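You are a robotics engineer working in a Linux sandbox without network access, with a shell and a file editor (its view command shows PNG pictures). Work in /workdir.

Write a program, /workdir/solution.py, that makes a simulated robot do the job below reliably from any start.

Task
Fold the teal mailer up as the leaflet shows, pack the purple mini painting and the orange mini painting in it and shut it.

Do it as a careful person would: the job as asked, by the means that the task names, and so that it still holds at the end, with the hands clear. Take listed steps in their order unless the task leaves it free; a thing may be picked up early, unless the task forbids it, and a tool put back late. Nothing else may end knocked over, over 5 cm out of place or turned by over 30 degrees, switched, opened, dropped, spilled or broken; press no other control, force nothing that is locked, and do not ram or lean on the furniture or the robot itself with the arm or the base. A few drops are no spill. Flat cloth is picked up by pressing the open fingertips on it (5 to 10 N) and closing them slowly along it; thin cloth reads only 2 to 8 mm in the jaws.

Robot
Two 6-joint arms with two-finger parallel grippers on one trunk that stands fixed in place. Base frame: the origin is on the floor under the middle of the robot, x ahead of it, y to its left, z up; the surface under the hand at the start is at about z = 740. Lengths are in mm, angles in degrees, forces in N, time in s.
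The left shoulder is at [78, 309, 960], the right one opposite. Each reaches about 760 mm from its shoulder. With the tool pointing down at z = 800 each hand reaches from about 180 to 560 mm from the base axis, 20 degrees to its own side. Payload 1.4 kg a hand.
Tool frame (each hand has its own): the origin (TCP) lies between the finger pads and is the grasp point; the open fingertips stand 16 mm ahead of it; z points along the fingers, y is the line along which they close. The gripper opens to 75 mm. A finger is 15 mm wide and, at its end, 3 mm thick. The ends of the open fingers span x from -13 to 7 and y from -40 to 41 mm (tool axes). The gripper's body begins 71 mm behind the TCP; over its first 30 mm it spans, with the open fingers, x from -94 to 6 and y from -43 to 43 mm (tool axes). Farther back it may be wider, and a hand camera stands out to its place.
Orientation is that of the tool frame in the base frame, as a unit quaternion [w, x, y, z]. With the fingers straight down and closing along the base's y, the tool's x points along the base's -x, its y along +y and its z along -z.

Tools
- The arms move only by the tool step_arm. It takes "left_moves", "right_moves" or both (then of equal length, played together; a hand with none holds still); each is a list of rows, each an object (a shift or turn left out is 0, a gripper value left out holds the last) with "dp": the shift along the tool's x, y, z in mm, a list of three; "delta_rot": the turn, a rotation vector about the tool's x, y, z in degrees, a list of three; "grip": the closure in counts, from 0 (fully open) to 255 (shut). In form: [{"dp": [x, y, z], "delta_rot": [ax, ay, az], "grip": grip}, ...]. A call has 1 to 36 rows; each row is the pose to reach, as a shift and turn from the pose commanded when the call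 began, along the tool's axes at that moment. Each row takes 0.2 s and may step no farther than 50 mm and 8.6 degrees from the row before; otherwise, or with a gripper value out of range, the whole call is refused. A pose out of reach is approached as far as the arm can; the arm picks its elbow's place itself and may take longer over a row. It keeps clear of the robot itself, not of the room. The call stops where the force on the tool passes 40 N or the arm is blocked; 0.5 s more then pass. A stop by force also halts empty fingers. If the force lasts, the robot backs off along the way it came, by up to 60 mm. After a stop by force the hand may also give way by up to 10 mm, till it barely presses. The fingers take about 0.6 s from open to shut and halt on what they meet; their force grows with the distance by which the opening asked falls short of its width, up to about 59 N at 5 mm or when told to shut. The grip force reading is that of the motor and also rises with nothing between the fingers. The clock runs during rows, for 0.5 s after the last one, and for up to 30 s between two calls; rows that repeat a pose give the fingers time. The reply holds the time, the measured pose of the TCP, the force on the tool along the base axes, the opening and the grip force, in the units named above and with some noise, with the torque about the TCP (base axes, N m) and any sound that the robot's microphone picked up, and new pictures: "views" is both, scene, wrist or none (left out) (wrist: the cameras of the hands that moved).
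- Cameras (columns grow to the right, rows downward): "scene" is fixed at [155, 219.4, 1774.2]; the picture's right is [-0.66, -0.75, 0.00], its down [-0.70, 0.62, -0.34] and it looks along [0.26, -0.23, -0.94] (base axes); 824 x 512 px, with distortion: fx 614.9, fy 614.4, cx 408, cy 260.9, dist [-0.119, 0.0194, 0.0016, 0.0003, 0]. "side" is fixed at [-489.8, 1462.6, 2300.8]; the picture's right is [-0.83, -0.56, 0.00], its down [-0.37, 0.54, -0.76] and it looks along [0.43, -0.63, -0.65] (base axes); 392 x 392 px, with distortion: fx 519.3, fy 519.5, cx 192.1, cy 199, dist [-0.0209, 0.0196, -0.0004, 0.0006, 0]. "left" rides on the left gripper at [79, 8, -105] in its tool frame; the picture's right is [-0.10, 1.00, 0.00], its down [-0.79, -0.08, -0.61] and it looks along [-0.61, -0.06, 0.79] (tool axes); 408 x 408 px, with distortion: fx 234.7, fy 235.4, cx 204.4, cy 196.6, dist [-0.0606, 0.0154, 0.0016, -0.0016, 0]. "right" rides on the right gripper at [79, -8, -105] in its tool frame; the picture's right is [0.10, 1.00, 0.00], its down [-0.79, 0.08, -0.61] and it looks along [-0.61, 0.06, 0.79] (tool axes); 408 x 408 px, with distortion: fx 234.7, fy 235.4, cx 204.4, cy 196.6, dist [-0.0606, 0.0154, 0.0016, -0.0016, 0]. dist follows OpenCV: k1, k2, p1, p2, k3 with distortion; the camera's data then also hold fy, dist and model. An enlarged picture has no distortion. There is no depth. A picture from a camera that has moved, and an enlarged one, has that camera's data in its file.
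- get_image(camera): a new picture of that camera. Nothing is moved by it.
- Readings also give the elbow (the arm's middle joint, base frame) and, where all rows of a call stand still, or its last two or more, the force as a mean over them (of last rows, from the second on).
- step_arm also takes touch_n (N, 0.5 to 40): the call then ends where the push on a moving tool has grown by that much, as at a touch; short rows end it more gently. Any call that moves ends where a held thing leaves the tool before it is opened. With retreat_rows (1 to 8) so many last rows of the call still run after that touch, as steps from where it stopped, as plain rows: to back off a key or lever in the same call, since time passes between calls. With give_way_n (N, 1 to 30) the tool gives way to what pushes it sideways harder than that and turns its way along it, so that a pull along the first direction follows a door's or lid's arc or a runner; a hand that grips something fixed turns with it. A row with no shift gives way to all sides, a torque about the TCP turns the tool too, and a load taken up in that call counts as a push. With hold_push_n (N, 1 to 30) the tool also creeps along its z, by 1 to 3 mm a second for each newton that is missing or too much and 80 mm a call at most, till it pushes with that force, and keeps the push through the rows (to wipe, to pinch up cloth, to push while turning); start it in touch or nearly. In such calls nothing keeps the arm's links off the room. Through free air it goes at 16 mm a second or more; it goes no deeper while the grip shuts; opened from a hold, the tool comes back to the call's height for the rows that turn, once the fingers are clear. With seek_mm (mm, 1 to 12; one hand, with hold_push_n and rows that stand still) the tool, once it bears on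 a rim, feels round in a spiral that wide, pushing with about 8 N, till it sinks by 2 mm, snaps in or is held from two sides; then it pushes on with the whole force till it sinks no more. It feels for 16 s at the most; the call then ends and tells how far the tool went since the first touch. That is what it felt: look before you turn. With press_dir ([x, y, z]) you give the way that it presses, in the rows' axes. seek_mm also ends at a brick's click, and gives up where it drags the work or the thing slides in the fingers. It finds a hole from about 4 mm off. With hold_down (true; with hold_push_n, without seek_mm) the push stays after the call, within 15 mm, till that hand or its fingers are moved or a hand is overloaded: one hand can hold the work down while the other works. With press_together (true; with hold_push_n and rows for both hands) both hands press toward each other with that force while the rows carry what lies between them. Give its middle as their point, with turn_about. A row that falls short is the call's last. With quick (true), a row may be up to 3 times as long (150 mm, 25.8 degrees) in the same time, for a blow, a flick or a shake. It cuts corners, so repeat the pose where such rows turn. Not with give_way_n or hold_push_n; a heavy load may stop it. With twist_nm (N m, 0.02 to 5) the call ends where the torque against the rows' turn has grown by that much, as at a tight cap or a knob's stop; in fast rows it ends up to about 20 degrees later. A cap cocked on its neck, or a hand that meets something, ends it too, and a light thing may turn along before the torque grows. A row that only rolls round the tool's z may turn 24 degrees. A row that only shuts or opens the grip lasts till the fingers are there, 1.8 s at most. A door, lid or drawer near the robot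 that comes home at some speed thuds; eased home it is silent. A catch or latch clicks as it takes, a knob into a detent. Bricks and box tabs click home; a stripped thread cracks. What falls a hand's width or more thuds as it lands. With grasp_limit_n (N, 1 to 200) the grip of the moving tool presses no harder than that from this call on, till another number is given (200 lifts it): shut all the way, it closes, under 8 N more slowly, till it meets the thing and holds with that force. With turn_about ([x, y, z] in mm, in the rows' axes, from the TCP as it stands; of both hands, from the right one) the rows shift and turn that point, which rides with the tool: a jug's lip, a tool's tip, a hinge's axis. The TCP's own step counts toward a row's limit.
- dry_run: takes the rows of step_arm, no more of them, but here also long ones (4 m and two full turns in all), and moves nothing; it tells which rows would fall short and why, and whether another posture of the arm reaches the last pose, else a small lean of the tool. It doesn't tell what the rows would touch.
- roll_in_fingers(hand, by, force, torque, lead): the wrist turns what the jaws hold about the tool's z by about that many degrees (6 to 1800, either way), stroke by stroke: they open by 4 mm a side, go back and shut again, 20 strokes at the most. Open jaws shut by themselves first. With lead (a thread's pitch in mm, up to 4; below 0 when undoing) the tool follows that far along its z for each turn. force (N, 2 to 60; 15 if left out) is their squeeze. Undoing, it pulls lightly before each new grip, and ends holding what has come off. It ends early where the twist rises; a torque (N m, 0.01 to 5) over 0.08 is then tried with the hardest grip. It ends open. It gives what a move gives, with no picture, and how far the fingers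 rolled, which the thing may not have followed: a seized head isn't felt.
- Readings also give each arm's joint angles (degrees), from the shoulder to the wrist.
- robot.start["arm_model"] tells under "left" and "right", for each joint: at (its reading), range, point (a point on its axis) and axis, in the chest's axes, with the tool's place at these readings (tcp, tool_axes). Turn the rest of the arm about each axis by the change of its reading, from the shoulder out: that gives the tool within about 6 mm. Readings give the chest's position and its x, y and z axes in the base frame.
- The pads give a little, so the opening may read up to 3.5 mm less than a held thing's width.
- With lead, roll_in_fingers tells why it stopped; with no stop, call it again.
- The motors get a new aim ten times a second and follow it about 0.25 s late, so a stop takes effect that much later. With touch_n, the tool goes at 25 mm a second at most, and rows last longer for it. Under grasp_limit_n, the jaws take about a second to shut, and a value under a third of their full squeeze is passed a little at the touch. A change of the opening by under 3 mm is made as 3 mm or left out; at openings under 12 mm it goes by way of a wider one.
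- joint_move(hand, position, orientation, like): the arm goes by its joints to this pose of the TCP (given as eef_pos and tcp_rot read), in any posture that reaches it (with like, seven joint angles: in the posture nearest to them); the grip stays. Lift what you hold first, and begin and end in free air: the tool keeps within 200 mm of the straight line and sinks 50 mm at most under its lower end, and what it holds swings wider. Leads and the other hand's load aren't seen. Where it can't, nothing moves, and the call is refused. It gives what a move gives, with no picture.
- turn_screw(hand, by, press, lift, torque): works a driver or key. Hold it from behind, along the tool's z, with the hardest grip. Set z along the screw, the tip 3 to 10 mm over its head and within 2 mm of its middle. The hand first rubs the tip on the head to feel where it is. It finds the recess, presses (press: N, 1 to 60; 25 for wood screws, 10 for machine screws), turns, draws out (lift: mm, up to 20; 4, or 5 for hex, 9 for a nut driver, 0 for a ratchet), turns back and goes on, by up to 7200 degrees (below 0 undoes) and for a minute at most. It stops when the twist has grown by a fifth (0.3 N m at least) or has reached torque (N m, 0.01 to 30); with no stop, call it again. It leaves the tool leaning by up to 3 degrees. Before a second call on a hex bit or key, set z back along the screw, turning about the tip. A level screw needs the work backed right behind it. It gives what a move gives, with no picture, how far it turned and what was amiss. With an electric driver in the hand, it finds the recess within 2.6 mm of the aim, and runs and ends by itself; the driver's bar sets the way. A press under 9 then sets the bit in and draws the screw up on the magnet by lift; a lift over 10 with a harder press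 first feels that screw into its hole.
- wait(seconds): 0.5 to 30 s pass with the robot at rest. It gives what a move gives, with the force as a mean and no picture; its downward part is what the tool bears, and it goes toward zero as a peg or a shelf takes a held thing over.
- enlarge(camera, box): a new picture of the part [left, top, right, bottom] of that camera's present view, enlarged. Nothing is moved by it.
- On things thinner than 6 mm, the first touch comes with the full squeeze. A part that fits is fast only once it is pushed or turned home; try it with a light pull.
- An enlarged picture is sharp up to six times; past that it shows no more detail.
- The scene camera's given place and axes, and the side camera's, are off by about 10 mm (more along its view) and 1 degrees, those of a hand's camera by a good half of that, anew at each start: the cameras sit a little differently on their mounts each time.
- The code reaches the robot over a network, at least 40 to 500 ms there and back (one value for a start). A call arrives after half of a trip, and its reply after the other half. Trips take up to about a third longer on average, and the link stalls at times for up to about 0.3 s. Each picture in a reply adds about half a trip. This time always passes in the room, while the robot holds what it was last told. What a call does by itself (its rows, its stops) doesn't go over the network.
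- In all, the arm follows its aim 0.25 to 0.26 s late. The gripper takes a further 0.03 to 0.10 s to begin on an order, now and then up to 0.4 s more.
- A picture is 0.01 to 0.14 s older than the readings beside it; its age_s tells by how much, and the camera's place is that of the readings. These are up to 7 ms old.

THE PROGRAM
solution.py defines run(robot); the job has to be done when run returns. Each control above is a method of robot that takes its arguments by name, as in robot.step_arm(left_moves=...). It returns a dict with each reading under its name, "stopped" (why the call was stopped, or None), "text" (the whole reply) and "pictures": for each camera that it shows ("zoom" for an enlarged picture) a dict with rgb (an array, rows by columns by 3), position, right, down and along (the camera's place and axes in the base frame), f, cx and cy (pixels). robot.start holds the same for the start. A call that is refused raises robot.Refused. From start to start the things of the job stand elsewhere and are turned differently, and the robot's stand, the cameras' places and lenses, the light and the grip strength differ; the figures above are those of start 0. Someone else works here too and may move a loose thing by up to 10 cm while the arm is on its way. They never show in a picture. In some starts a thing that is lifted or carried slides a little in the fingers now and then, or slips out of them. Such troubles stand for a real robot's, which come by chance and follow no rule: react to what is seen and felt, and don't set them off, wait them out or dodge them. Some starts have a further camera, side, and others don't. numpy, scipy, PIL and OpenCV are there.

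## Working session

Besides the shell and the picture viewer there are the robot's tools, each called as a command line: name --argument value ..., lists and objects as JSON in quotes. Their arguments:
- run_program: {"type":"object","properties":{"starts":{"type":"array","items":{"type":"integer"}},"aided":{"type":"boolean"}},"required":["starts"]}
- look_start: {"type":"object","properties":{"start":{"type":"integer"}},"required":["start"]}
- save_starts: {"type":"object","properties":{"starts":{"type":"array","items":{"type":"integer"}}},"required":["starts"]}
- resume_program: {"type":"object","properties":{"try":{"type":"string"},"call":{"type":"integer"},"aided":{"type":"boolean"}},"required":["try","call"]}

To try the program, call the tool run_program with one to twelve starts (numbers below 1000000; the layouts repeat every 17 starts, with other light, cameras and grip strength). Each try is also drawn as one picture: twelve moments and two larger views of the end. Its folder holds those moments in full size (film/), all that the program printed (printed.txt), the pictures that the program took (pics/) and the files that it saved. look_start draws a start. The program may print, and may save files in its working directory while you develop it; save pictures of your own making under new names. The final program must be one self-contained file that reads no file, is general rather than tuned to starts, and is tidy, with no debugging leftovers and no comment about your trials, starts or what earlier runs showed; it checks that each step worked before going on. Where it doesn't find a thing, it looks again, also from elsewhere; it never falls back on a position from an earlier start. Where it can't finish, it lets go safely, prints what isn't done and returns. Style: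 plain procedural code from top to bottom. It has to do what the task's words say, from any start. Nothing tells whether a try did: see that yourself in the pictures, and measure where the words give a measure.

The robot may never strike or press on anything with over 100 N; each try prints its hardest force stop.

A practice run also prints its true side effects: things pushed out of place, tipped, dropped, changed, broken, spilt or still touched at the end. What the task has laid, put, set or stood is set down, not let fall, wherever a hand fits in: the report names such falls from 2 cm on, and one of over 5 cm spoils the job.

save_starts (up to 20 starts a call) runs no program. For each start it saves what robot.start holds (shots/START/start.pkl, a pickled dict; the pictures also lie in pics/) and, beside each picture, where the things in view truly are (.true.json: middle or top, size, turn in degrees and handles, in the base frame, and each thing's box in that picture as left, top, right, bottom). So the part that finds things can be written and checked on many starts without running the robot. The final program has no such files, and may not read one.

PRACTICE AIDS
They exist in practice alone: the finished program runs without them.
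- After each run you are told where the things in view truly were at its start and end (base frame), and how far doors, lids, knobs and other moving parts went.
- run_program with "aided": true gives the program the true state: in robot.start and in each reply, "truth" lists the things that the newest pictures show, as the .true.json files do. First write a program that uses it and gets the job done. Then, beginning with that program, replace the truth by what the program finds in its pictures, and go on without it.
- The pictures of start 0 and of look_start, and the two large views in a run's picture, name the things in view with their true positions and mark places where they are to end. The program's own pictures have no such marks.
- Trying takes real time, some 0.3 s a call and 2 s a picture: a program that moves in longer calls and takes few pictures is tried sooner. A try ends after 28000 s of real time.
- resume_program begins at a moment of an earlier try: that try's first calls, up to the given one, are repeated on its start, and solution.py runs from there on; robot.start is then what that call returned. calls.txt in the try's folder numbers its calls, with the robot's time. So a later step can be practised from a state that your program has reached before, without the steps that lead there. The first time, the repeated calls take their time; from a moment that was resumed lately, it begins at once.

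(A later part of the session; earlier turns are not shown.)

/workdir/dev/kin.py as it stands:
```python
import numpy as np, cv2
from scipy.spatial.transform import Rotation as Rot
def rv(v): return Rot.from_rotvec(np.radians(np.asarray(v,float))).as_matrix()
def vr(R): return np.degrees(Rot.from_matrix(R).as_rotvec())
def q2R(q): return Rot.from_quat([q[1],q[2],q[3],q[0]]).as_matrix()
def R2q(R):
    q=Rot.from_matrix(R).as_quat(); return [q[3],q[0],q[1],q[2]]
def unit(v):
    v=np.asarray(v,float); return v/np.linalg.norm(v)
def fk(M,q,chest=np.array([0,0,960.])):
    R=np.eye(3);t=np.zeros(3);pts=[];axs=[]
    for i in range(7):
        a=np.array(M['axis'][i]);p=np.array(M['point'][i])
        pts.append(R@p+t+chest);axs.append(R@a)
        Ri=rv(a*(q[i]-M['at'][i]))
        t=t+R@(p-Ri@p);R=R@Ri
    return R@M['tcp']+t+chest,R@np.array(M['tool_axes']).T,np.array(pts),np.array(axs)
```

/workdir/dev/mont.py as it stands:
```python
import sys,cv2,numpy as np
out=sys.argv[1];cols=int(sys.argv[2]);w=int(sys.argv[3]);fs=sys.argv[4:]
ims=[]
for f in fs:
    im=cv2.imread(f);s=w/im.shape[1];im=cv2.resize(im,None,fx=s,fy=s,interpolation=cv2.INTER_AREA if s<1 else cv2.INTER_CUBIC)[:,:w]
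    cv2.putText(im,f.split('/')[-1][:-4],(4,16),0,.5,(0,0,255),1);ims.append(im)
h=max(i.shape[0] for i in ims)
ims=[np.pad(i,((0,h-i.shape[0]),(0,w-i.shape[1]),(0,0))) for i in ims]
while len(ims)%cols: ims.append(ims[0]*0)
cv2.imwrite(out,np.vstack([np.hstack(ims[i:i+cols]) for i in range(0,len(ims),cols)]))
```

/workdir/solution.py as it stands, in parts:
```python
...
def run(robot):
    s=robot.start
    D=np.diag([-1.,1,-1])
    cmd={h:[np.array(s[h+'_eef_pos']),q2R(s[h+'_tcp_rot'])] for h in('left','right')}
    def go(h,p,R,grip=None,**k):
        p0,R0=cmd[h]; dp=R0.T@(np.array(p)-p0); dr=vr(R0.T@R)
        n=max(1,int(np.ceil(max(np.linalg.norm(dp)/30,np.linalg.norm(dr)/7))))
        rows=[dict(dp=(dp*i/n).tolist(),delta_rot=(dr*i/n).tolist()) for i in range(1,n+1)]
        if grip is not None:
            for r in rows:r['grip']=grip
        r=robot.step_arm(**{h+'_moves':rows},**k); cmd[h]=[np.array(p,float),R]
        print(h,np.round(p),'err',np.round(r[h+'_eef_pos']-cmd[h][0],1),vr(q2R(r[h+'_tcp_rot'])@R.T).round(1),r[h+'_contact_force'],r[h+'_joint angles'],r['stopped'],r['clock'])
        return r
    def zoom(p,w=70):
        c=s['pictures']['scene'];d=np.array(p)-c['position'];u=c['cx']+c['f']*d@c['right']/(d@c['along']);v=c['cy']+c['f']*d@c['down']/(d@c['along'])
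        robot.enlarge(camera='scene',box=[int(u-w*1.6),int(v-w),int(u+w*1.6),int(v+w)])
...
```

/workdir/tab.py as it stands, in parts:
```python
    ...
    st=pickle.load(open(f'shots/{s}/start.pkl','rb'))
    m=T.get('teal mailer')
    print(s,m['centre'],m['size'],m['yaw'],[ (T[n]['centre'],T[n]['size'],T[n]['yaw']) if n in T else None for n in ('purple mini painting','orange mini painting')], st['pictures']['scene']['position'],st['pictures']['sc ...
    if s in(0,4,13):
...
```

View /workdir/pics/m.png

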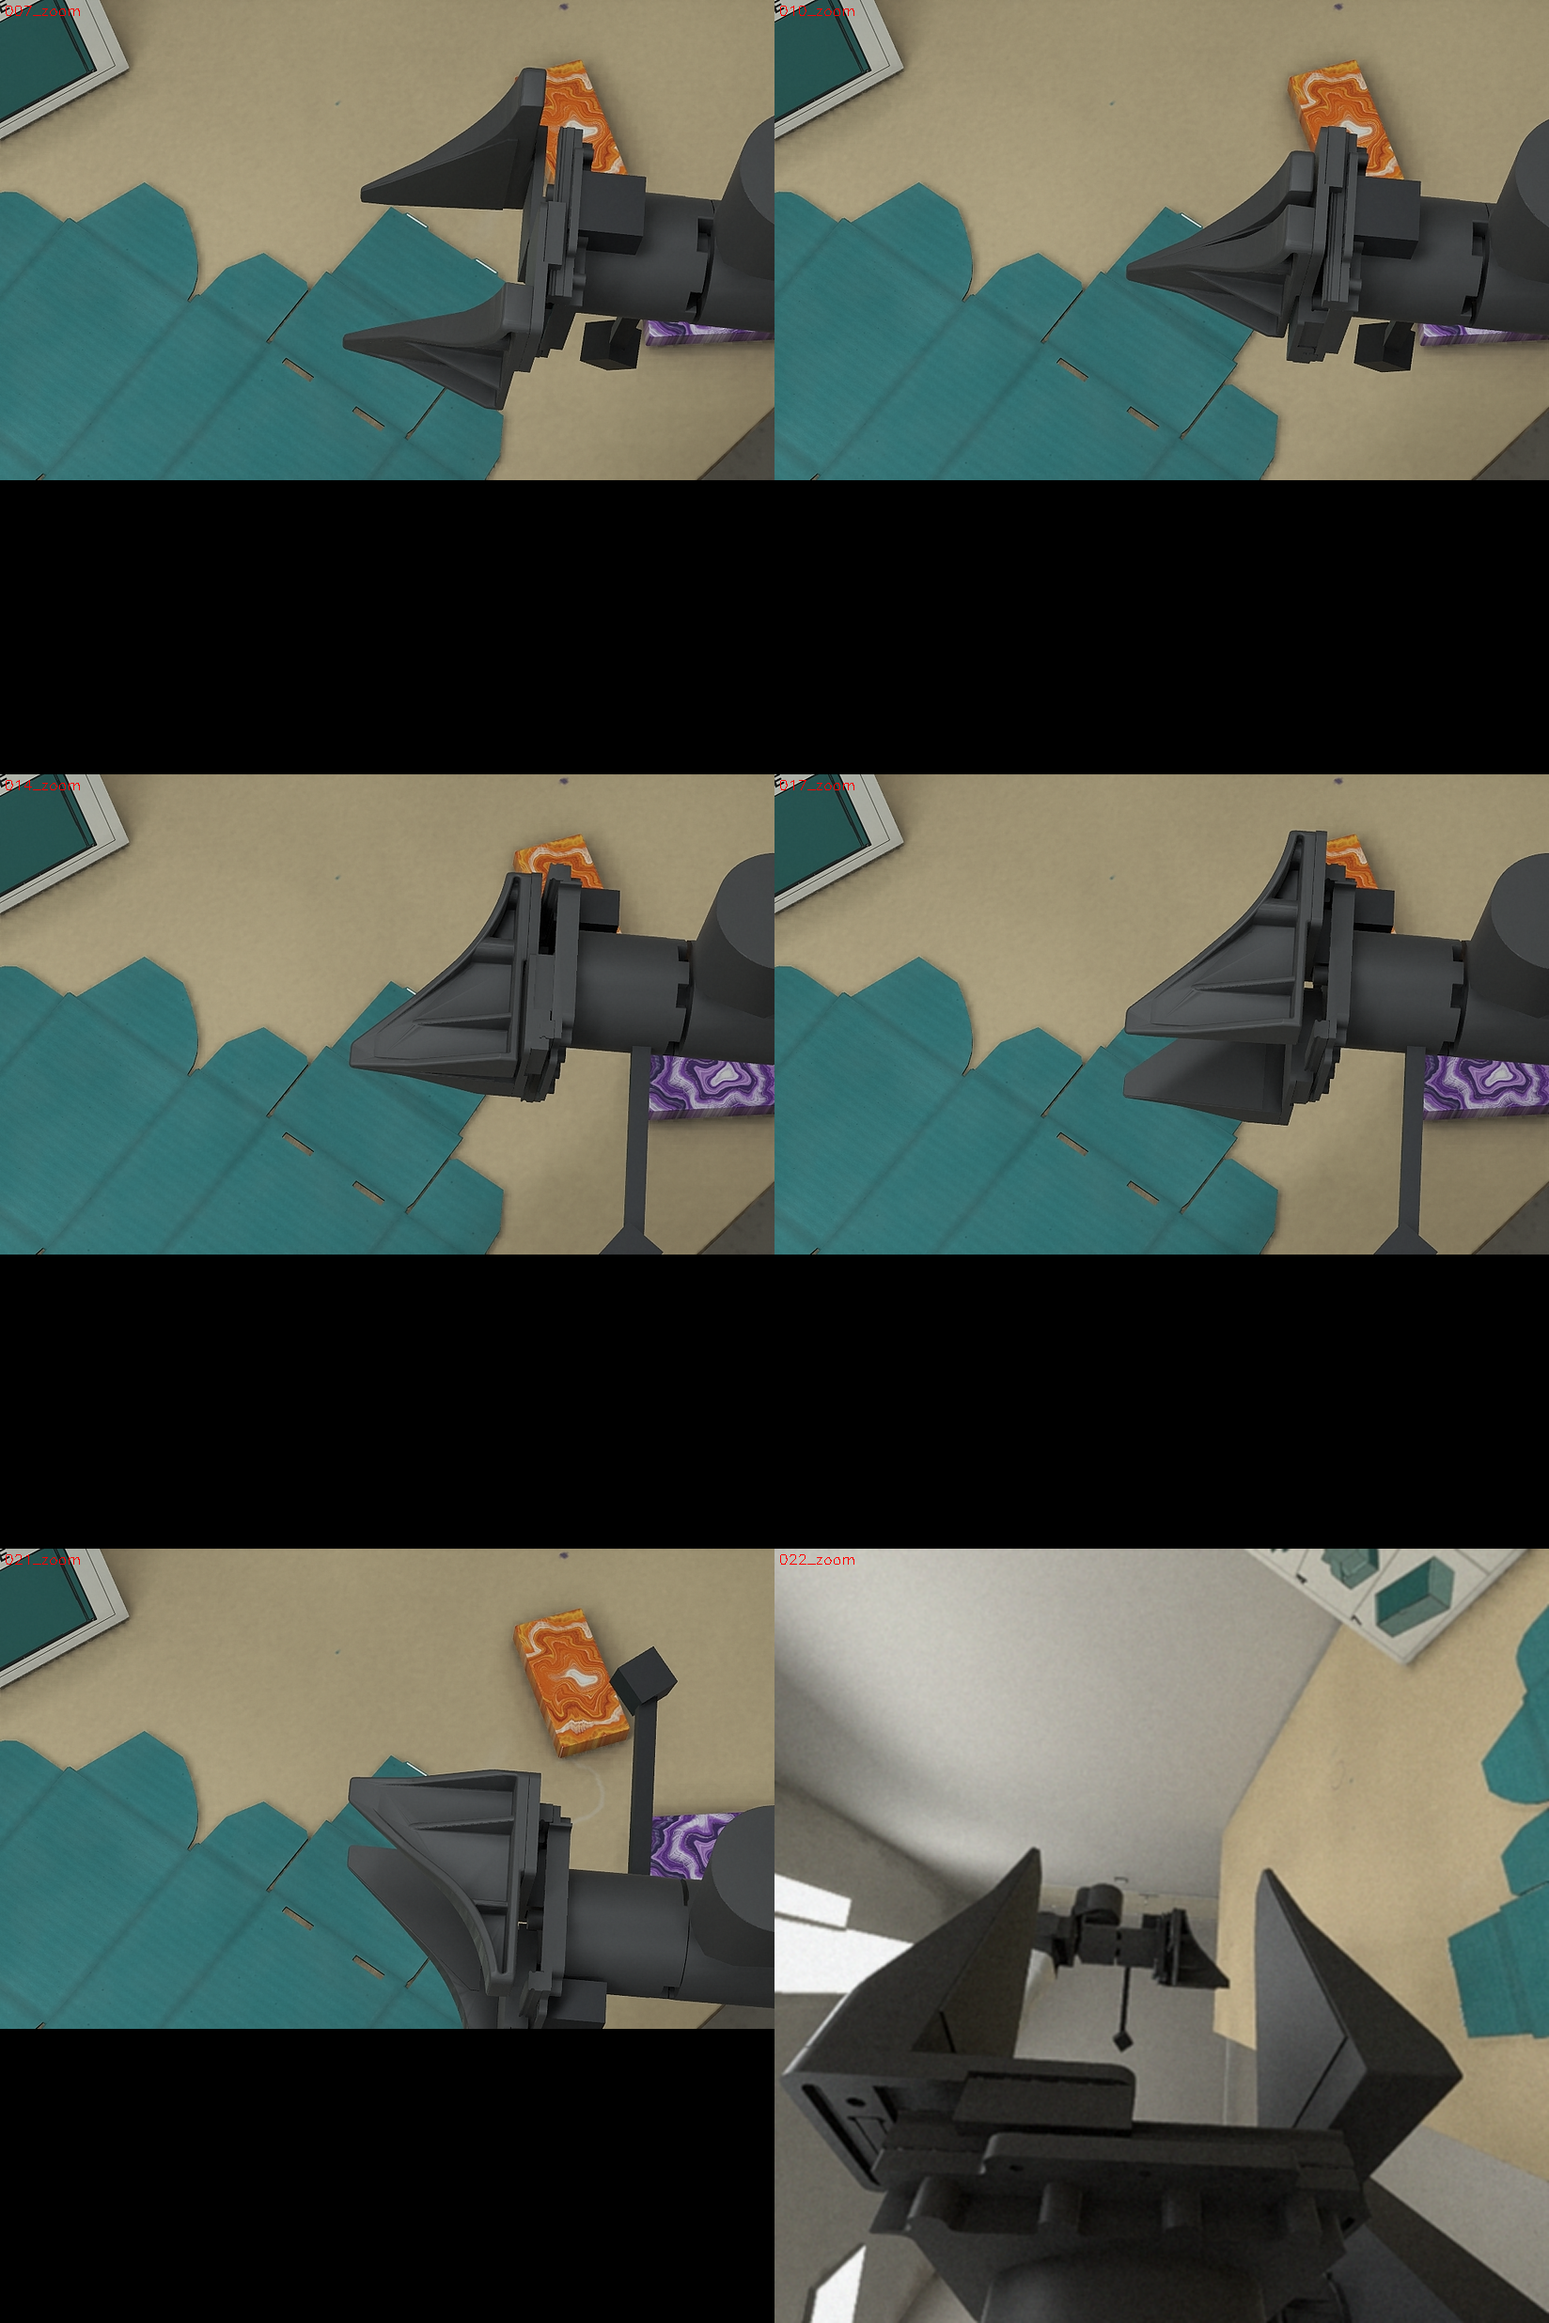

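```bash
cd /workdir/dev; cat > chk.py <<'E'
from kin import *
import pickle
np.set_printoptions(precision=2,suppress=True,linewidth=200)
for n in (0,5):
  s=pickle.load(open(f'../shots/{n}/start.pkl','rb'))
  for h in('left','right'):
    M=s['arm_model'][h]
    p,R,pts,ax=fk(M,[0,0,0,90,0,90,0],np.zeros(3))
    print(h,p,'\n',R.round(3).tolist(),'\n',np.hstack([pts,ax]))
E
python3 chk.py
```

```text
left [565.32 300.03 279.88] 
 [[-0.0, -0.0, 1.0], [0.0, 1.0, 0.0], [-1.0, 0.0, -0.0]] 
 [[ 60.   300.   -40.9    0.     0.    -1.  ]
 [ 79.99 300.03   0.    -0.     1.     0.  ]
 [ 79.99 300.03   0.     0.     0.     0.  ]
 [ 79.98 300.01 263.98  -0.     1.    -0.  ]
 [325.04 300.02 323.99  -0.     1.    -0.  ]
 [399.1  300.07 363.43   0.    -0.     1.  ]
 [434.36 300.01 323.94  -1.    -0.     0.  ]]
right [ 565.36 -299.98  280.05] 
 [[0.0, -0.0, 1.0], [0.0, 1.0, 0.0], [-1.0, 0.0, 0.0]] 
 [[  60.   -300.    -40.9     0.      0.      1.  ]
 [  79.95 -300.01    0.     -0.      1.      0.  ]
 [  79.95 -300.01    0.      0.      0.      0.  ]
 [  80.01 -300.02  264.03   -0.      1.     -0.  ]
 [ 325.   -300.03  324.08   -0.      1.      0.  ]
 [ 399.02 -299.96  363.56    0.     -0.     -1.  ]
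 [ 434.31 -300.    324.03    1.      0.      0.  ]]
left [565.28 300.01 279.92] 
 [[-0.0, 0.0, 1.0], [-0.0, 1.0, -0.0], [-1.0, -0.0, -0.0]] 
 [[ 60.   300.   -40.9    0.     0.    -1.  ]
 [ 79.96 299.94   0.    -0.     1.     0.  ]
 [ 79.96 299.94   0.     0.     0.     0.  ]
 [ 80.08 299.96 263.99  -0.     1.    -0.  ]
 [325.06 299.97 323.97  -0.     1.    -0.  ]
 [399.09 300.   363.44   0.     0.     1.  ]
 [434.38 300.   323.87  -1.     0.     0.  ]]
right [ 565.3  -300.03  280.04] 
 [[0.0, 0.0, 1.0], [0.0, 1.0, -0.0], [-1.0, 0.0, 0.0]] 
 [[  60.   -300.    -40.9     0.      0.      1.  ]
 [  80.03 -299.99   -0.     -0.      1.      0.  ]
 [  80.03 -299.99   -0.      0.      0.      0.  ]
 [  79.98 -300.    263.96   -0.      1.     -0.  ]
 [ 324.95 -299.96  324.01   -0.      1.      0.  ]
 [ 398.92 -300.04  363.55    0.      0.     -1.  ]
 [ 434.26 -299.95  324.03    1.     -0.      0.  ]]
```

```bash
cd /workdir/dev; cat > lib0.py <<'E'
import numpy as np, cv2, pickle
from scipy.spatial.transform import Rotation as Rot
np.set_printoptions(precision=1,suppress=True,linewidth=200)
def rv(v): return Rot.from_rotvec(np.radians(np.asarray(v,float))).as_matrix()
def vr(R): return np.degrees(Rot.from_matrix(R).as_rotvec())
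def q2R(q): return Rot.from_quat([q[1],q[2],q[3],q[0]]).as_matrix()
def unit(v):
    v=np.asarray(v,float); return v/np.linalg.norm(v)
def A(*a): return np.array(a,float)
SIDE={'left':1,'right':-1}
R0=A([0,0,1],[0,1,0],[-1,0,0])
def ik(h,p,R):
    """joint angles (own sign convention), margin to limits"""
    W=p-R@A(44.05,0,166.25)-A(60,300*SIDE[h],960)
    psi=np.arctan2(W[1],W[0]);Q=rv([0,0,-np.degrees(psi)])@R@R0.T
    phi=np.arctan2(-Q[2,0],Q[0,0]);t6=np.arcsin(np.clip(Q[1,0],-1,1));t7=np.arctan2(-Q[1,2],Q[1,1])
    r=np.hypot(W[0],W[1])-20-74.05*np.cos(phi);z=W[2]+74.05*np.sin(phi)
    a,b=264.,np.hypot(245,60);d=np.hypot(r,z)
    if d>a+b-1: return np.zeros(6),-(d-a-b)/3-5
    q2=np.arctan2(r,z)-np.arccos((a*a+d*d-b*b)/(2*a*d))
    q4=np.pi-np.arccos((a*a+b*b-d*d)/(2*a*b))-np.arctan2(245,60)
    q=np.degrees([psi,q2,q4,phi-q2-q4,t6,t7])
    m=min(88-abs(q[3]),88-abs(q[4]),118-abs(q[5]),85-q[2],q[2]+70,118-q[1],q[1]+88)
    return q,m
def tool(z,y):
    z=unit(z);y=unit(np.asarray(y,float)-z*(z@y));return np.column_stack([np.cross(y,z),y,z])
class G: pass
def init(robot,cmd=None):
    G.robot=robot;G.r=robot.start
    G.cmd=cmd or {h:(np.array(G.r[h+'_eef_pos']),q2R(G.r[h+'_tcp_rot'])) for h in SIDE}
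    G.T={};upd(G.r)
def upd(r):
    if 'clock' in r and 'left_eef_pos' in r: G.r=r
    for t in r.get('truth',[]) or []: G.T[t['name'].replace('teal mailer ','')]=t
def meas(h): return np.array(G.r[h+'_eef_pos']),q2R(G.r[h+'_tcp_rot'])
def move(left=None,right=None,step=25,turn=7,hold=0,quiet=False,**k):
    """waypoints (p,R[,grip]) per hand"""
    paths={h:(w if isinstance(w,list) else [w]) for h,w in(('left',left),('right',right)) if w is not None}
    n=max(len(w) for w in paths.values())
    rows={h:[] for h in paths};cur={h:G.cmd[h] for h in paths}
    for i in range(n):
        W={h:paths[h][min(i,len(paths[h])-1)] for h in paths}
        m=max(1,max(int(np.ceil(max(np.linalg.norm(W[h][0]-cur[h][0])/step,np.linalg.norm(vr(cur[h][1].T@W[h][1]))/turn))) for h in paths))
        for h in paths:
            p0,Ra=cur[h];dr=vr(Ra.T@W[h][1])
            for j in range(1,m+1): rows[h].append((p0+(W[h][0]-p0)*j/m,Ra@rv(dr*j/m),W[h][2] if len(W[h])>2 else None))
            cur[h]=W[h][:2]
    for h in paths:
        rows[h]+=[rows[h][-1]]*hold
        mm=min(ik(h,p,R)[1] for p,R,g in rows[h])
        if mm<1: print('  !! LIMIT',h,round(mm,1),ik(h,*rows[h][-1][:2])[0])
    N=len(rows[h])
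    for a in range(0,N,36):
        args={}
        for h in paths:
            p0,Ra=G.cmd[h];L=[]
            for p,R,g in rows[h][a:a+36]:
                d=dict(dp=(Ra.T@(p-p0)).tolist(),delta_rot=vr(Ra.T@R).tolist())
                if g is not None:d['grip']=int(g)
                L.append(d)
            args[h+'_moves']=L;G.cmd[h]=(np.array(p,float),R)
        kk=dict(k)
        if a+36<N: kk.pop('views',None)
        r=G.robot.step_arm(**args,**kk);upd(r)
        if r['stopped']: print('  STOP',r['stopped'])
    G.n=getattr(G,'n',0)+1
    if not quiet:
      for h in paths:
        p,R=meas(h);print(f"t{r['clock']:.1f} {h[0]} at",loc(p),'err',MR().T@(p-G.cmd[h][0]),vr(R@G.cmd[h][1].T),'F',MR().T@r[h+'_contact_force'],'o',r[h+'_opening'],[l for l in r['text'].split('\n') if 'sound' in l or 'click' in l] or '')
    return r
def MR(): return rv([0,0,G.T['teal mailer']['yaw']])
def MC(): c=G.T['teal mailer']['centre'];return A(c[0],c[1],740)
def P(*a): return MC()+MR()@A(*a)
def V(*a): return MR()@A(*a)
def loc(p): return MR().T@(p-MC())
def angles():
    ab=lambda n:''.join(w[0] for w in n.split()).upper()
    m=G.T['teal mailer']
    print('   box',m['centre'],m['yaw'],m.get('tilt'),' '.join(f"{ab(n)}={t['now']:.0f}" for n,t in sorted(G.T.items()) if 'now' in t))
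def look(p=None,w=110,cam='scene'):
    c=G.robot.start['pictures'].get(cam) if 'pictures' in G.robot.start and cam in G.robot.start['pictures'] else None
    if c is None:
        r=G.robot.get_image(camera=cam);upd(r);c=r['pictures'][cam];G.robot.start.setdefault('pictures',{})[cam]=c
    d=np.array(P(0,0,30) if p is None else p)-c['position'];u=c['cx']+c['f']*d@c['right']/(d@c['along']);v=c['cy']+c['f']*d@c['down']/(d@c['along'])
    H,Wd=c['rgb'].shape[:2];wx=w*Wd/H
    r=G.robot.enlarge(camera=cam,box=[int(max(0,u-wx)),int(max(0,v-w)),int(min(Wd,u+wx)),int(min(H,v+w))]);upd(r);angles()
def settle(h,p,R,n=3):
    for i in range(n):
        pm,Rm=meas(h);e=p-pm
        if np.linalg.norm(e)<1: break
        move(**{h:(G.cmd[h][0]+e,R@Rm.T@G.cmd[h][1])},quiet=True)
E
cat > b.sh <<'E'
#!/bin/bash
cd /workdir/dev; cat "$@" > ../solution.py
E
chmod +x b.sh
cat > e1.py <<'E'
def run(robot):
    init(robot)
    Dn=A(0,0,-1)
    RL=tool(Dn+0.35*V(1,0,0),V(-1,0,0)); RL=tool(Dn+0.35*V(1,0,0),A(0.5,1,0))
    RR=tool(Dn,V(-1,0,0))
    print(ik('left',*meas('left')),G.r['left_joint angles'],ik('right',*meas('right')),G.r['right_joint angles'])
    move(left=(P(0,0,80),RL,255),right=(P(245,0,80),RR,255))
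    move(left=(P(0,0,40),RL),right=(P(245,0,40),RR))
    for z in (30,25,20,15,10,5,0):
        move(left=(P(0,0,z),RL),right=(P(245,0,z+3),RR))
    look(P(120,0,0))
    robot.get_image(camera='right');robot.get_image(camera='left')
    for x in (230,220,210):
        move(right=(P(x,0,5),RR))
    look(P(120,0,0))
    for z in (15,25,35,45):
        move(right=(P(210,0,z),RR))
        look(P(120,0,0))
E
./b.sh lib0.py e1.py
```

```text
(no output)
```

run_program --starts '[0]' --aided true

```text
start 0: the program ran to its end; ended at 22 s after 24 calls; force stops 0; side effects: gift box is still touched; picture: runs/004_start0/film.png
truly, at the start (base frame, mm): teal mailer middle [412.0, 61.0, 741.0], turned -79.0 degrees; purple mini painting middle [296.0, -256.0, 749.0], turned 50.0 degrees; teal mailer inside top [416.0, 62.0, 743.0], turned -79.0 degrees; orange mini painting middle [457.0, -276.0, 749.0], turned -26.0 degrees; teal mailer right inner wall middle [448.0, -125.0, 741.0], turned to 0.0 degrees (shut 90.0, open 0.0); teal mailer right front ear middle [348.0, -64.0, 741.0], turned to -0.0 degrees (shut 90.0, open 0.0); teal mailer right wall top middle [442.0, -91.0, 741.0], turned to 0.0 degrees (shut 90.0, open 0.0); teal mailer right outer wall middle [435.0, -57.0, 741.0], turned to -0.0 degrees (shut 90.0, open 0.0); teal mailer left inner wall middle [376.0, 246.0, 741.0], turned to 0.0 degrees (shut 90.0, open 0.0); teal mailer right back ear middle [518.0, -30.0, 741.0], turned to 0.0 degrees (shut 90.0, open 0.0); teal mailer front wall middle [326.0, 44.0, 741.0], turned to 0.0 degrees (shut 90.0, open 0.0); teal mailer left wall top middle [382.0, 213.0, 741.0], turned to 0.0 degrees (shut 90.0, open 0.0); teal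 mailer left outer wall middle [389.0, 179.0, 741.0], turned to -0.0 degrees (shut 90.0, open 0.0); teal mailer back wall middle [498.0, 78.0, 741.0], turned to -0.0 degrees (shut 90.0, open 0.0); teal mailer left back ear middle [476.0, 185.0, 741.0], turned to 0.0 degrees (shut 90.0, open 0.0); teal mailer right lid wing middle [603.0, -4.0, 741.0], turned to 0.0 degrees (shut 90.0, open 0.0)
truly, at the end (base frame, mm): teal mailer middle [412.0, 61.0, 741.0], turned -79.0 degrees; purple mini painting middle [296.0, -256.0, 749.0], turned 50.0 degrees; teal mailer inside top [416.0, 62.0, 743.0], turned -79.0 degrees; orange mini painting middle [457.0, -276.0, 749.0], turned -26.0 degrees; teal mailer right inner wall middle [448.0, -125.0, 743.0], turned to 0.3 degrees (shut 90.0, open 0.0); teal mailer right wall top middle [442.0, -91.0, 742.0], turned to 0.4 degrees (shut 90.0, open 0.0); teal mailer back wall middle [499.0, 78.0, 741.0], turned to 0.0 degrees (shut 90.0, open 0.0); teal mailer front wall middle [326.0, 44.0, 742.0], turned to 0.0 degrees (shut 90.0, open 0.0); teal mailer right outer wall middle [435.0, -57.0, 742.0], turned to 0.7 degrees (shut 90.0, open 0.0); teal mailer left outer wall middle [389.0, 179.0, 741.0], turned to 0.0 degrees (shut 90.0, open 0.0); teal mailer left back ear middle [476.0, 185.0, 742.0], turned to 0.0 degrees (shut 90.0, open 0.0); teal mailer right front ear middle [348.0, -64.0, 742.0], turned to 0.0 degrees (shut 90.0, open 0.0); teal mailer right back ear middle [518.0, -30.0, 742.0], turned to 0.0 degrees (shut 90.0, open 0.0); teal mailer left front ear middle [306.0, 152.0, 742.0], turned to 0.0 degrees (shut 90.0, open 0.0); teal mailer left wall top middle [382.0, 213.0, 742.0], turned to -0.0 degrees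 (shut 90.0, open 0.0); teal mailer lid middle [583.0, 94.0, 741.0], turned to -0.0 degrees (shut 90.0, open 0.0)
truly, parts that move: teal mailer right inner wall turns from 90 (shut) to 0 (open) degrees: 0 at the start, 0 to 0.3 on the way, 0.3 at the end; teal mailer right front ear turns from 90 (shut) to 0 (open) degrees: -0 at the start, -0 to -0 on the way, 0 at the end; teal mailer right wall top turns from 90 (shut) to 0 (open) degrees: 0 at the start, 0 to 0.4 on the way, 0.4 at the end; teal mailer right outer wall turns from 90 (shut) to 0 (open) degrees: -0 at the start, -0 to 1.1 on the way, 0.7 at the end; teal mailer left inner wall turns from 90 (shut) to 0 (open) degrees: 0 at the start, 0 to 0 on the way, 0 at the end; teal mailer right back ear turns from 90 (shut) to 0 (open) degrees: 0 at the start, 0 to 0 on the way, 0 at the end; teal mailer front wall turns from 90 (shut) to 0 (open) degrees: 0 at the start, 0 to 0 on the way, 0 at the end; teal mailer left wall top turns from 90 (shut) to 0 (open) degrees: 0 at the start, 0 to 0 on the way, -0 at the end
0.3] o 0.0 
t7.3 l at [ 0.3  4.6 32.3] err [0.3 4.6 7.3] [ 0.2 -0.9  0.1] F [-1.4  0.4  1.3] o 0.0 
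t7.3 r at [241.4   1.2  35.9] err [-3.6  1.2  7.9] [ 0.5 -0.2 -0.1] F [ 0.6 -3.5  1.7] o 0.0 
t8.2 l at [-0.3  3.6 27.1] err [-0.3  3.6  7.1] [ 0.2 -0.8  0.1] F [ 0.7 -0.3  1.3] o 0.0 
t8.2 r at [241.    1.8  31.2] err [-4.   1.8  8.2] [ 0.5 -0.2  0. ] F [-0.5  0.4  1.3] o 0.0 
t9.2 l at [-0.   4.  22.7] err [-0.   4.   7.7] [ 0.2 -0.8  0.1] F [0.3 0.5 1.5] o 0.0 
t9.2 r at [242.2   1.9  25.4] err [-2.8  1.9  7.4] [ 0.5 -0.2 -0.2] F [-0.8  4.   1.7] o 0.0 
t10.1 l at [ 0.4  4.2 20. ] err [ 0.4  4.2 10. ] [ 0.1 -0.7  0. ] F [-0.2  0.2  2.5] o 0.0 
t10.1 r at [242.2   1.8  20.7] err [-2.8  1.8  7.7] [ 0.5 -0.3 -0.2] F [-0.6 -1.3  1.2] o 0.0 
t11.1 l at [ 0.1  4.4 19.6] err [ 0.1  4.4 14.6] [ 0.1 -0.7  0. ] F [-2.1 -0.9  4.6] o 0.0 
t11.1 r at [242.1   1.7  15.1] err [-2.9  1.7  7.1] [ 0.5 -0.2 -0.2] F [-1.3 -1.9  2.1] o 0.0 
t12.0 l at [ 0.3  4.3 19.2] err [ 0.3  4.3 19.2] [ 0.1 -0.9  0. ] F [-0.6  0.8  7.8] o 0.0 
t12.0 r at [242.3   1.8  14.8] err [-2.7  1.8 11.8] [ 0.5 -0.2 -0.2] F [-0.8 -2.2  4.9] o 0.0 
   box [412.0, 61.0, 741.0] -79.0 0 BW=-0 FW=0 LBE=0 LFE=-0 LIW=0 LOW=0 LWT=0 L=0 RBE=0 RFE=0 RIW=0 RLW=0 ROW=0 RWT=0
t14.0 r at [238.6   1.6  15.2] err [ 8.6  1.6 10.2] [-0.1 -0.4 -0.2] F [ 1.4 -1.   5.1] o 0.0 
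t14.9 r at [237.2   1.3  15.3] err [17.2  1.3 10.3] [-1.7 -1.   0. ] F [ 3.7 -3.9  4.1] o 0.0 
t15.9 r at [230.2   2.1  15.4] err [20.2  2.1 10.4] [-3.  -1.3  0.1] F [ 4.3 -1.3  3.8] o 0.0 
   box [412.0, 61.0, 741.0] -79.0 0 BW=-0 FW=0 LBE=0 LFE=0 LIW=0 LOW=0 LWT=-0 L=0 RBE=0 RFE=0 RIW=-0 RLW=0 ROW=0 RWT=-0
t17.2 r at [218.    0.2  16.9] err [8.  0.2 1.9] [-1.6 -0.6  0.5] F [ 1.4 -4.3 -0.3] o 0.0 
   box [412.0, 61.0, 741.0] -79.0 0 BW=0 FW=0 LBE=0 LFE=0 LIW=0 LOW=0 LWT=-0 L=-0 RBE=0 RFE=0 RIW=0 RLW=0 ROW=0 RWT=0
t18.5 r at [218.    0.   20.2] err [ 8.   0.  -4.8] [-1.7 -0.3  0.5] F [ 1.2 -1.2 -0.7] o 0.0 
   box [412.0, 61.0, 741.0] -79.0 0 BW=0 FW=0 LBE=0 LFE=0 LIW=0 LOW=0 LWT=-0 L=-0 RBE=0 RFE=0 RIW=0 RLW=0 ROW=1 RWT=0
t19.9 r at [216.5  -3.3  24.6] err [  6.5  -3.3 -10.4] [-1.3  0.7  0.3] F [-0.7  3.6 -4.3] o 0.0 
   box [412.0, 61.0, 741.0] -79.0 0 BW=0 FW=0 LBE=0 LFE=0 LIW=0 LOW=0 LWT=-0 L=-0 RBE=0 RFE=0 RIW=0 RLW=0 ROW=1 RWT=0
t21.1 r at [215.2  -2.8  35. ] err [  5.2  -2.8 -10. ] [-1.3  0.7  0.1] F [-0.4  3.6 -2. ] o 0.0 
   box [412.0, 61.0, 741.0] -79.0 0 BW=0 FW=0 LBE=0 LFE=0 LIW=0 LOW=0 LWT=-0 L=-0 RBE=0 RFE=0 RIW=0 RLW=0 ROW=1 RWT=0
```

```bash
cd /workdir; ls runs/004_start0/pics/*.png | xargs -n1 basename | tr '\n' ' '; head -8 runs/004_start0/printed.txt; cd runs/004_start0/pics; python3 ../../../dev/mont.py ../../../pics/m.png 2 700 $(ls *zoom.png | sed -n '1p;3p;4p;5p') 0[1-9]*right.png 0[1-9]*left.png
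```

```text
000_left.png 000_right.png 000_scene.png 000_side.png 012_zoom.png 013_right.png 014_left.png 018_zoom.png 021_zoom.png 023_zoom.png 025_zoom.png 028_zoom.png (array([26.4, 24.6, -9.5, 74. ,  1.3, 26.1]), np.float64(14.025780675865477)) [-26.4, 24.6, 0.0, 80.5, 74.0, 91.3, -26.1] (array([18.7, 17.2,  0.9, 71.3,  0.8, 18.7]), np.float64(16.680633580715664)) [18.7, 17.1, 0.0, 90.9, 71.3, 89.3, 18.7]
t4.3 l at [-4.7  0.2 83.4] err [-4.7  0.2  3.4] [ 0.5 -0.1 -0.1] F [-4.2 -4.6  0.5] o 0.0 
t4.3 r at [242.9  -3.5  83.4] err [-2.1 -3.5  3.4] [ 0.2  0.6 -0.1] F [-0.1 -5.6  0.9] o 0.0 
t5.4 l at [-0.1  4.1 48.4] err [-0.1  4.1  8.4] [ 0.2 -1.   0.1] F [-0.4  0.8  1.2] o 0.0 
t5.4 r at [241.7   1.6  47.7] err [-3.3  1.6  7.7] [ 0.5 -0.3 -0.1] F [ 0.9 -0.4  1.3] o 0.0 
t6.3 l at [-0.1  4.  37.3] err [-0.1  4.   7.3] [ 0.2 -0.8  0.1] F [-1.5 -1.2  2. ] o 0.0 
t6.3 r at [241.9   1.1  40.6] err [-3.1  1.1  7.6] [ 0.5 -0.2 -0.1] F [-0.4  0.1  0.3] o 0.0 
t7.3 l at [ 0.3  4.6 32.3] err [0.3 4.6 7.3] [ 0.2 -0.9  0.1] F [-1.4  0.4  1.3] o 0.0 
```

View /workdir/pics/m.png

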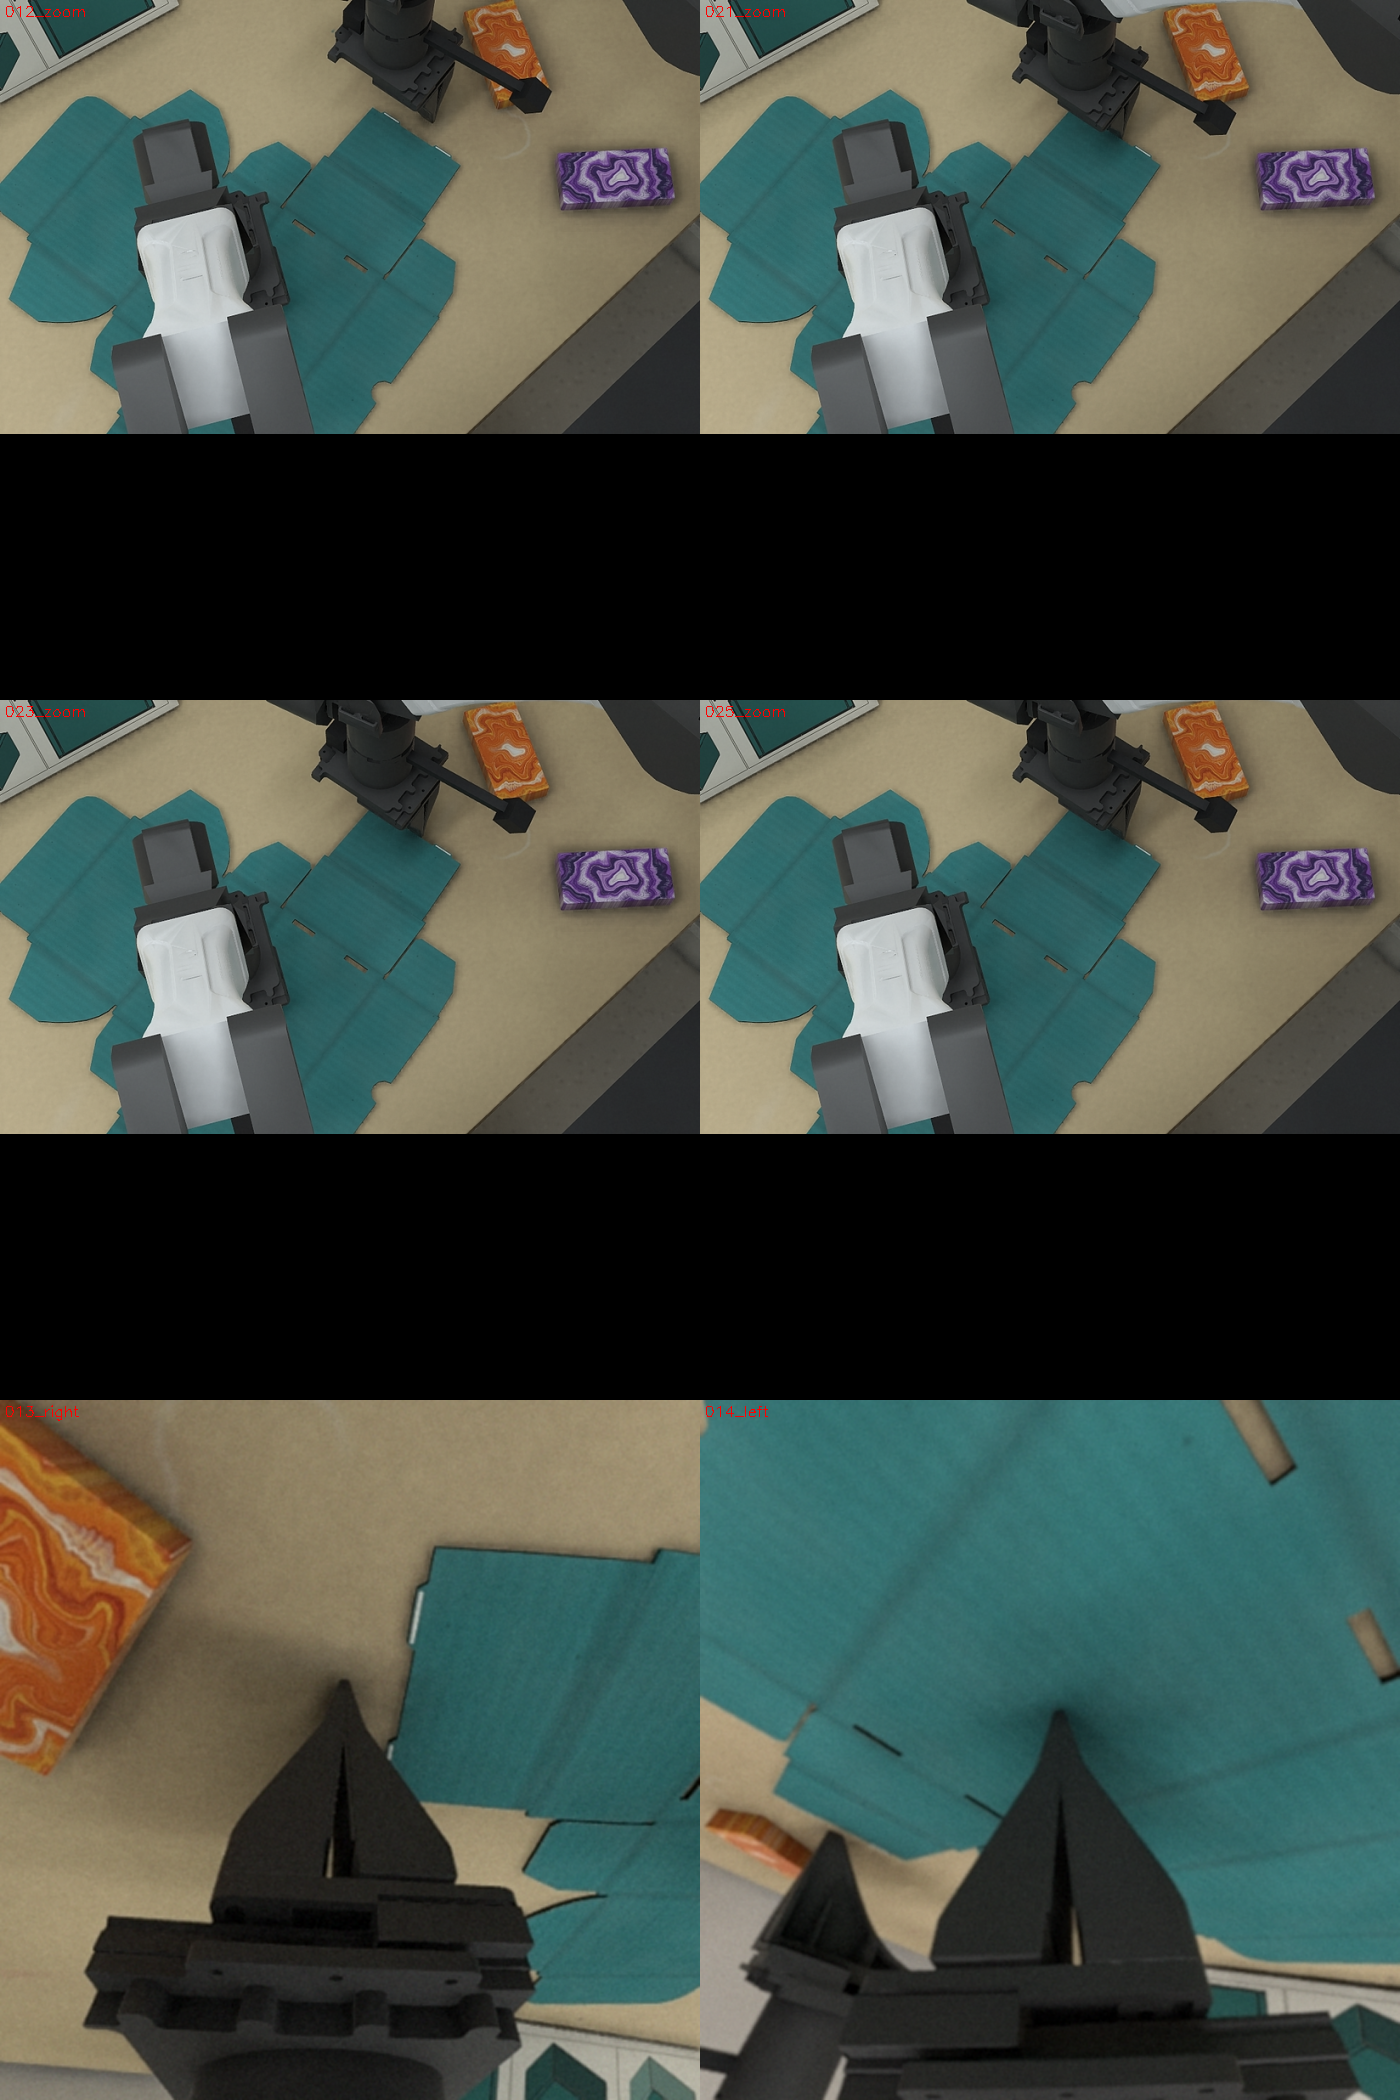

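```bash
cd /workdir/dev; cat > e2.py <<'E'
def run(robot):
    init(robot)
    out=[]
    for x0,y0 in [(225,170),(300,170),(380,170),(225,240),(300,240),(380,240),(225,310),(300,310),(380,310),(260,360)]:
        r=robot.enlarge(camera='scene',box=[x0,y0,x0+137,y0+85]);out.append(r['pictures']['zoom'])
    rng=np.random.default_rng(1)
    log=[]
    Dn=A(0,0,-1)
    for h in ('right','left'):
        k=0
        home=G.cmd[h]
        while k<40:
            p=P(rng.uniform(-170,170),rng.uniform(-120,120),rng.uniform(50,150))
            if h=='right' and p[1]>200 or h=='left' and p[1]<-30: continue
            R=rv([rng.uniform(-35,35),rng.uniform(-35,35),0])@rv([0,0,-SIDE[h]*35+rng.uniform(-100,100)])@np.diag([-1.,1,-1])
            p0,Ra=G.cmd[h]
            if np.linalg.norm(vr(Ra.T@R))>90: continue
            if min(ik(h,p0+(p-p0)*t,Ra@rv(vr(Ra.T@R)*t))[1] for t in np.linspace(0,1,10))<6: continue
            k+=1
            r=move(**{h:(p,R,255 if k%2 else 0)},views='wrist',quiet=True,hold=2)
            log.append(dict(h=h,cmd=G.cmd[h],r={k:v for k,v in r.items() if k!='text'}))
            for j in range(4):
                d=rng.normal(size=3)*(6 if j<2 else 12);p2=p+d;R2=rv(rng.normal(size=3)*3)@R
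                if ik(h,p2,R2)[1]<4: continue
                r=move(**{h:(p2,R2)},quiet=True)
                log.append(dict(h=h,cmd=G.cmd[h],r={k:v for k,v in r.items() if k!='text'}))
        move(**{h:(P(0,0,150)+A(0,SIDE[h]*150,0),home[1])})
        move(**{h:(A(300,SIDE[h]*400,940),home[1])})
    pickle.dump((out,log,G.T),open('cal.pkl','wb'))
E
./b.sh lib0.py e2.py
```

```text
(no output)
```

run_program --starts '[0]' --aided true

```text
start 0: the simulator could not run this start; take another
```

```bash
cd /workdir; ls -la runs/005*/ | head
```

```text
total 24
drwxr-xr-x 4 agent agent 4096 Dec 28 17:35 .
drwxr-xr-x 6 agent agent 4096 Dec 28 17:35 ..
drwxr-xr-x 2 agent agent 4096 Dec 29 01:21 .link
drwxr-xr-x 2 agent agent 4096 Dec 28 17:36 pics
-rw-r--r-- 1 agent agent    0 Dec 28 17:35 printed.txt
-rw-r--r-- 1 agent agent 6322 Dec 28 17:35 solution.py
```

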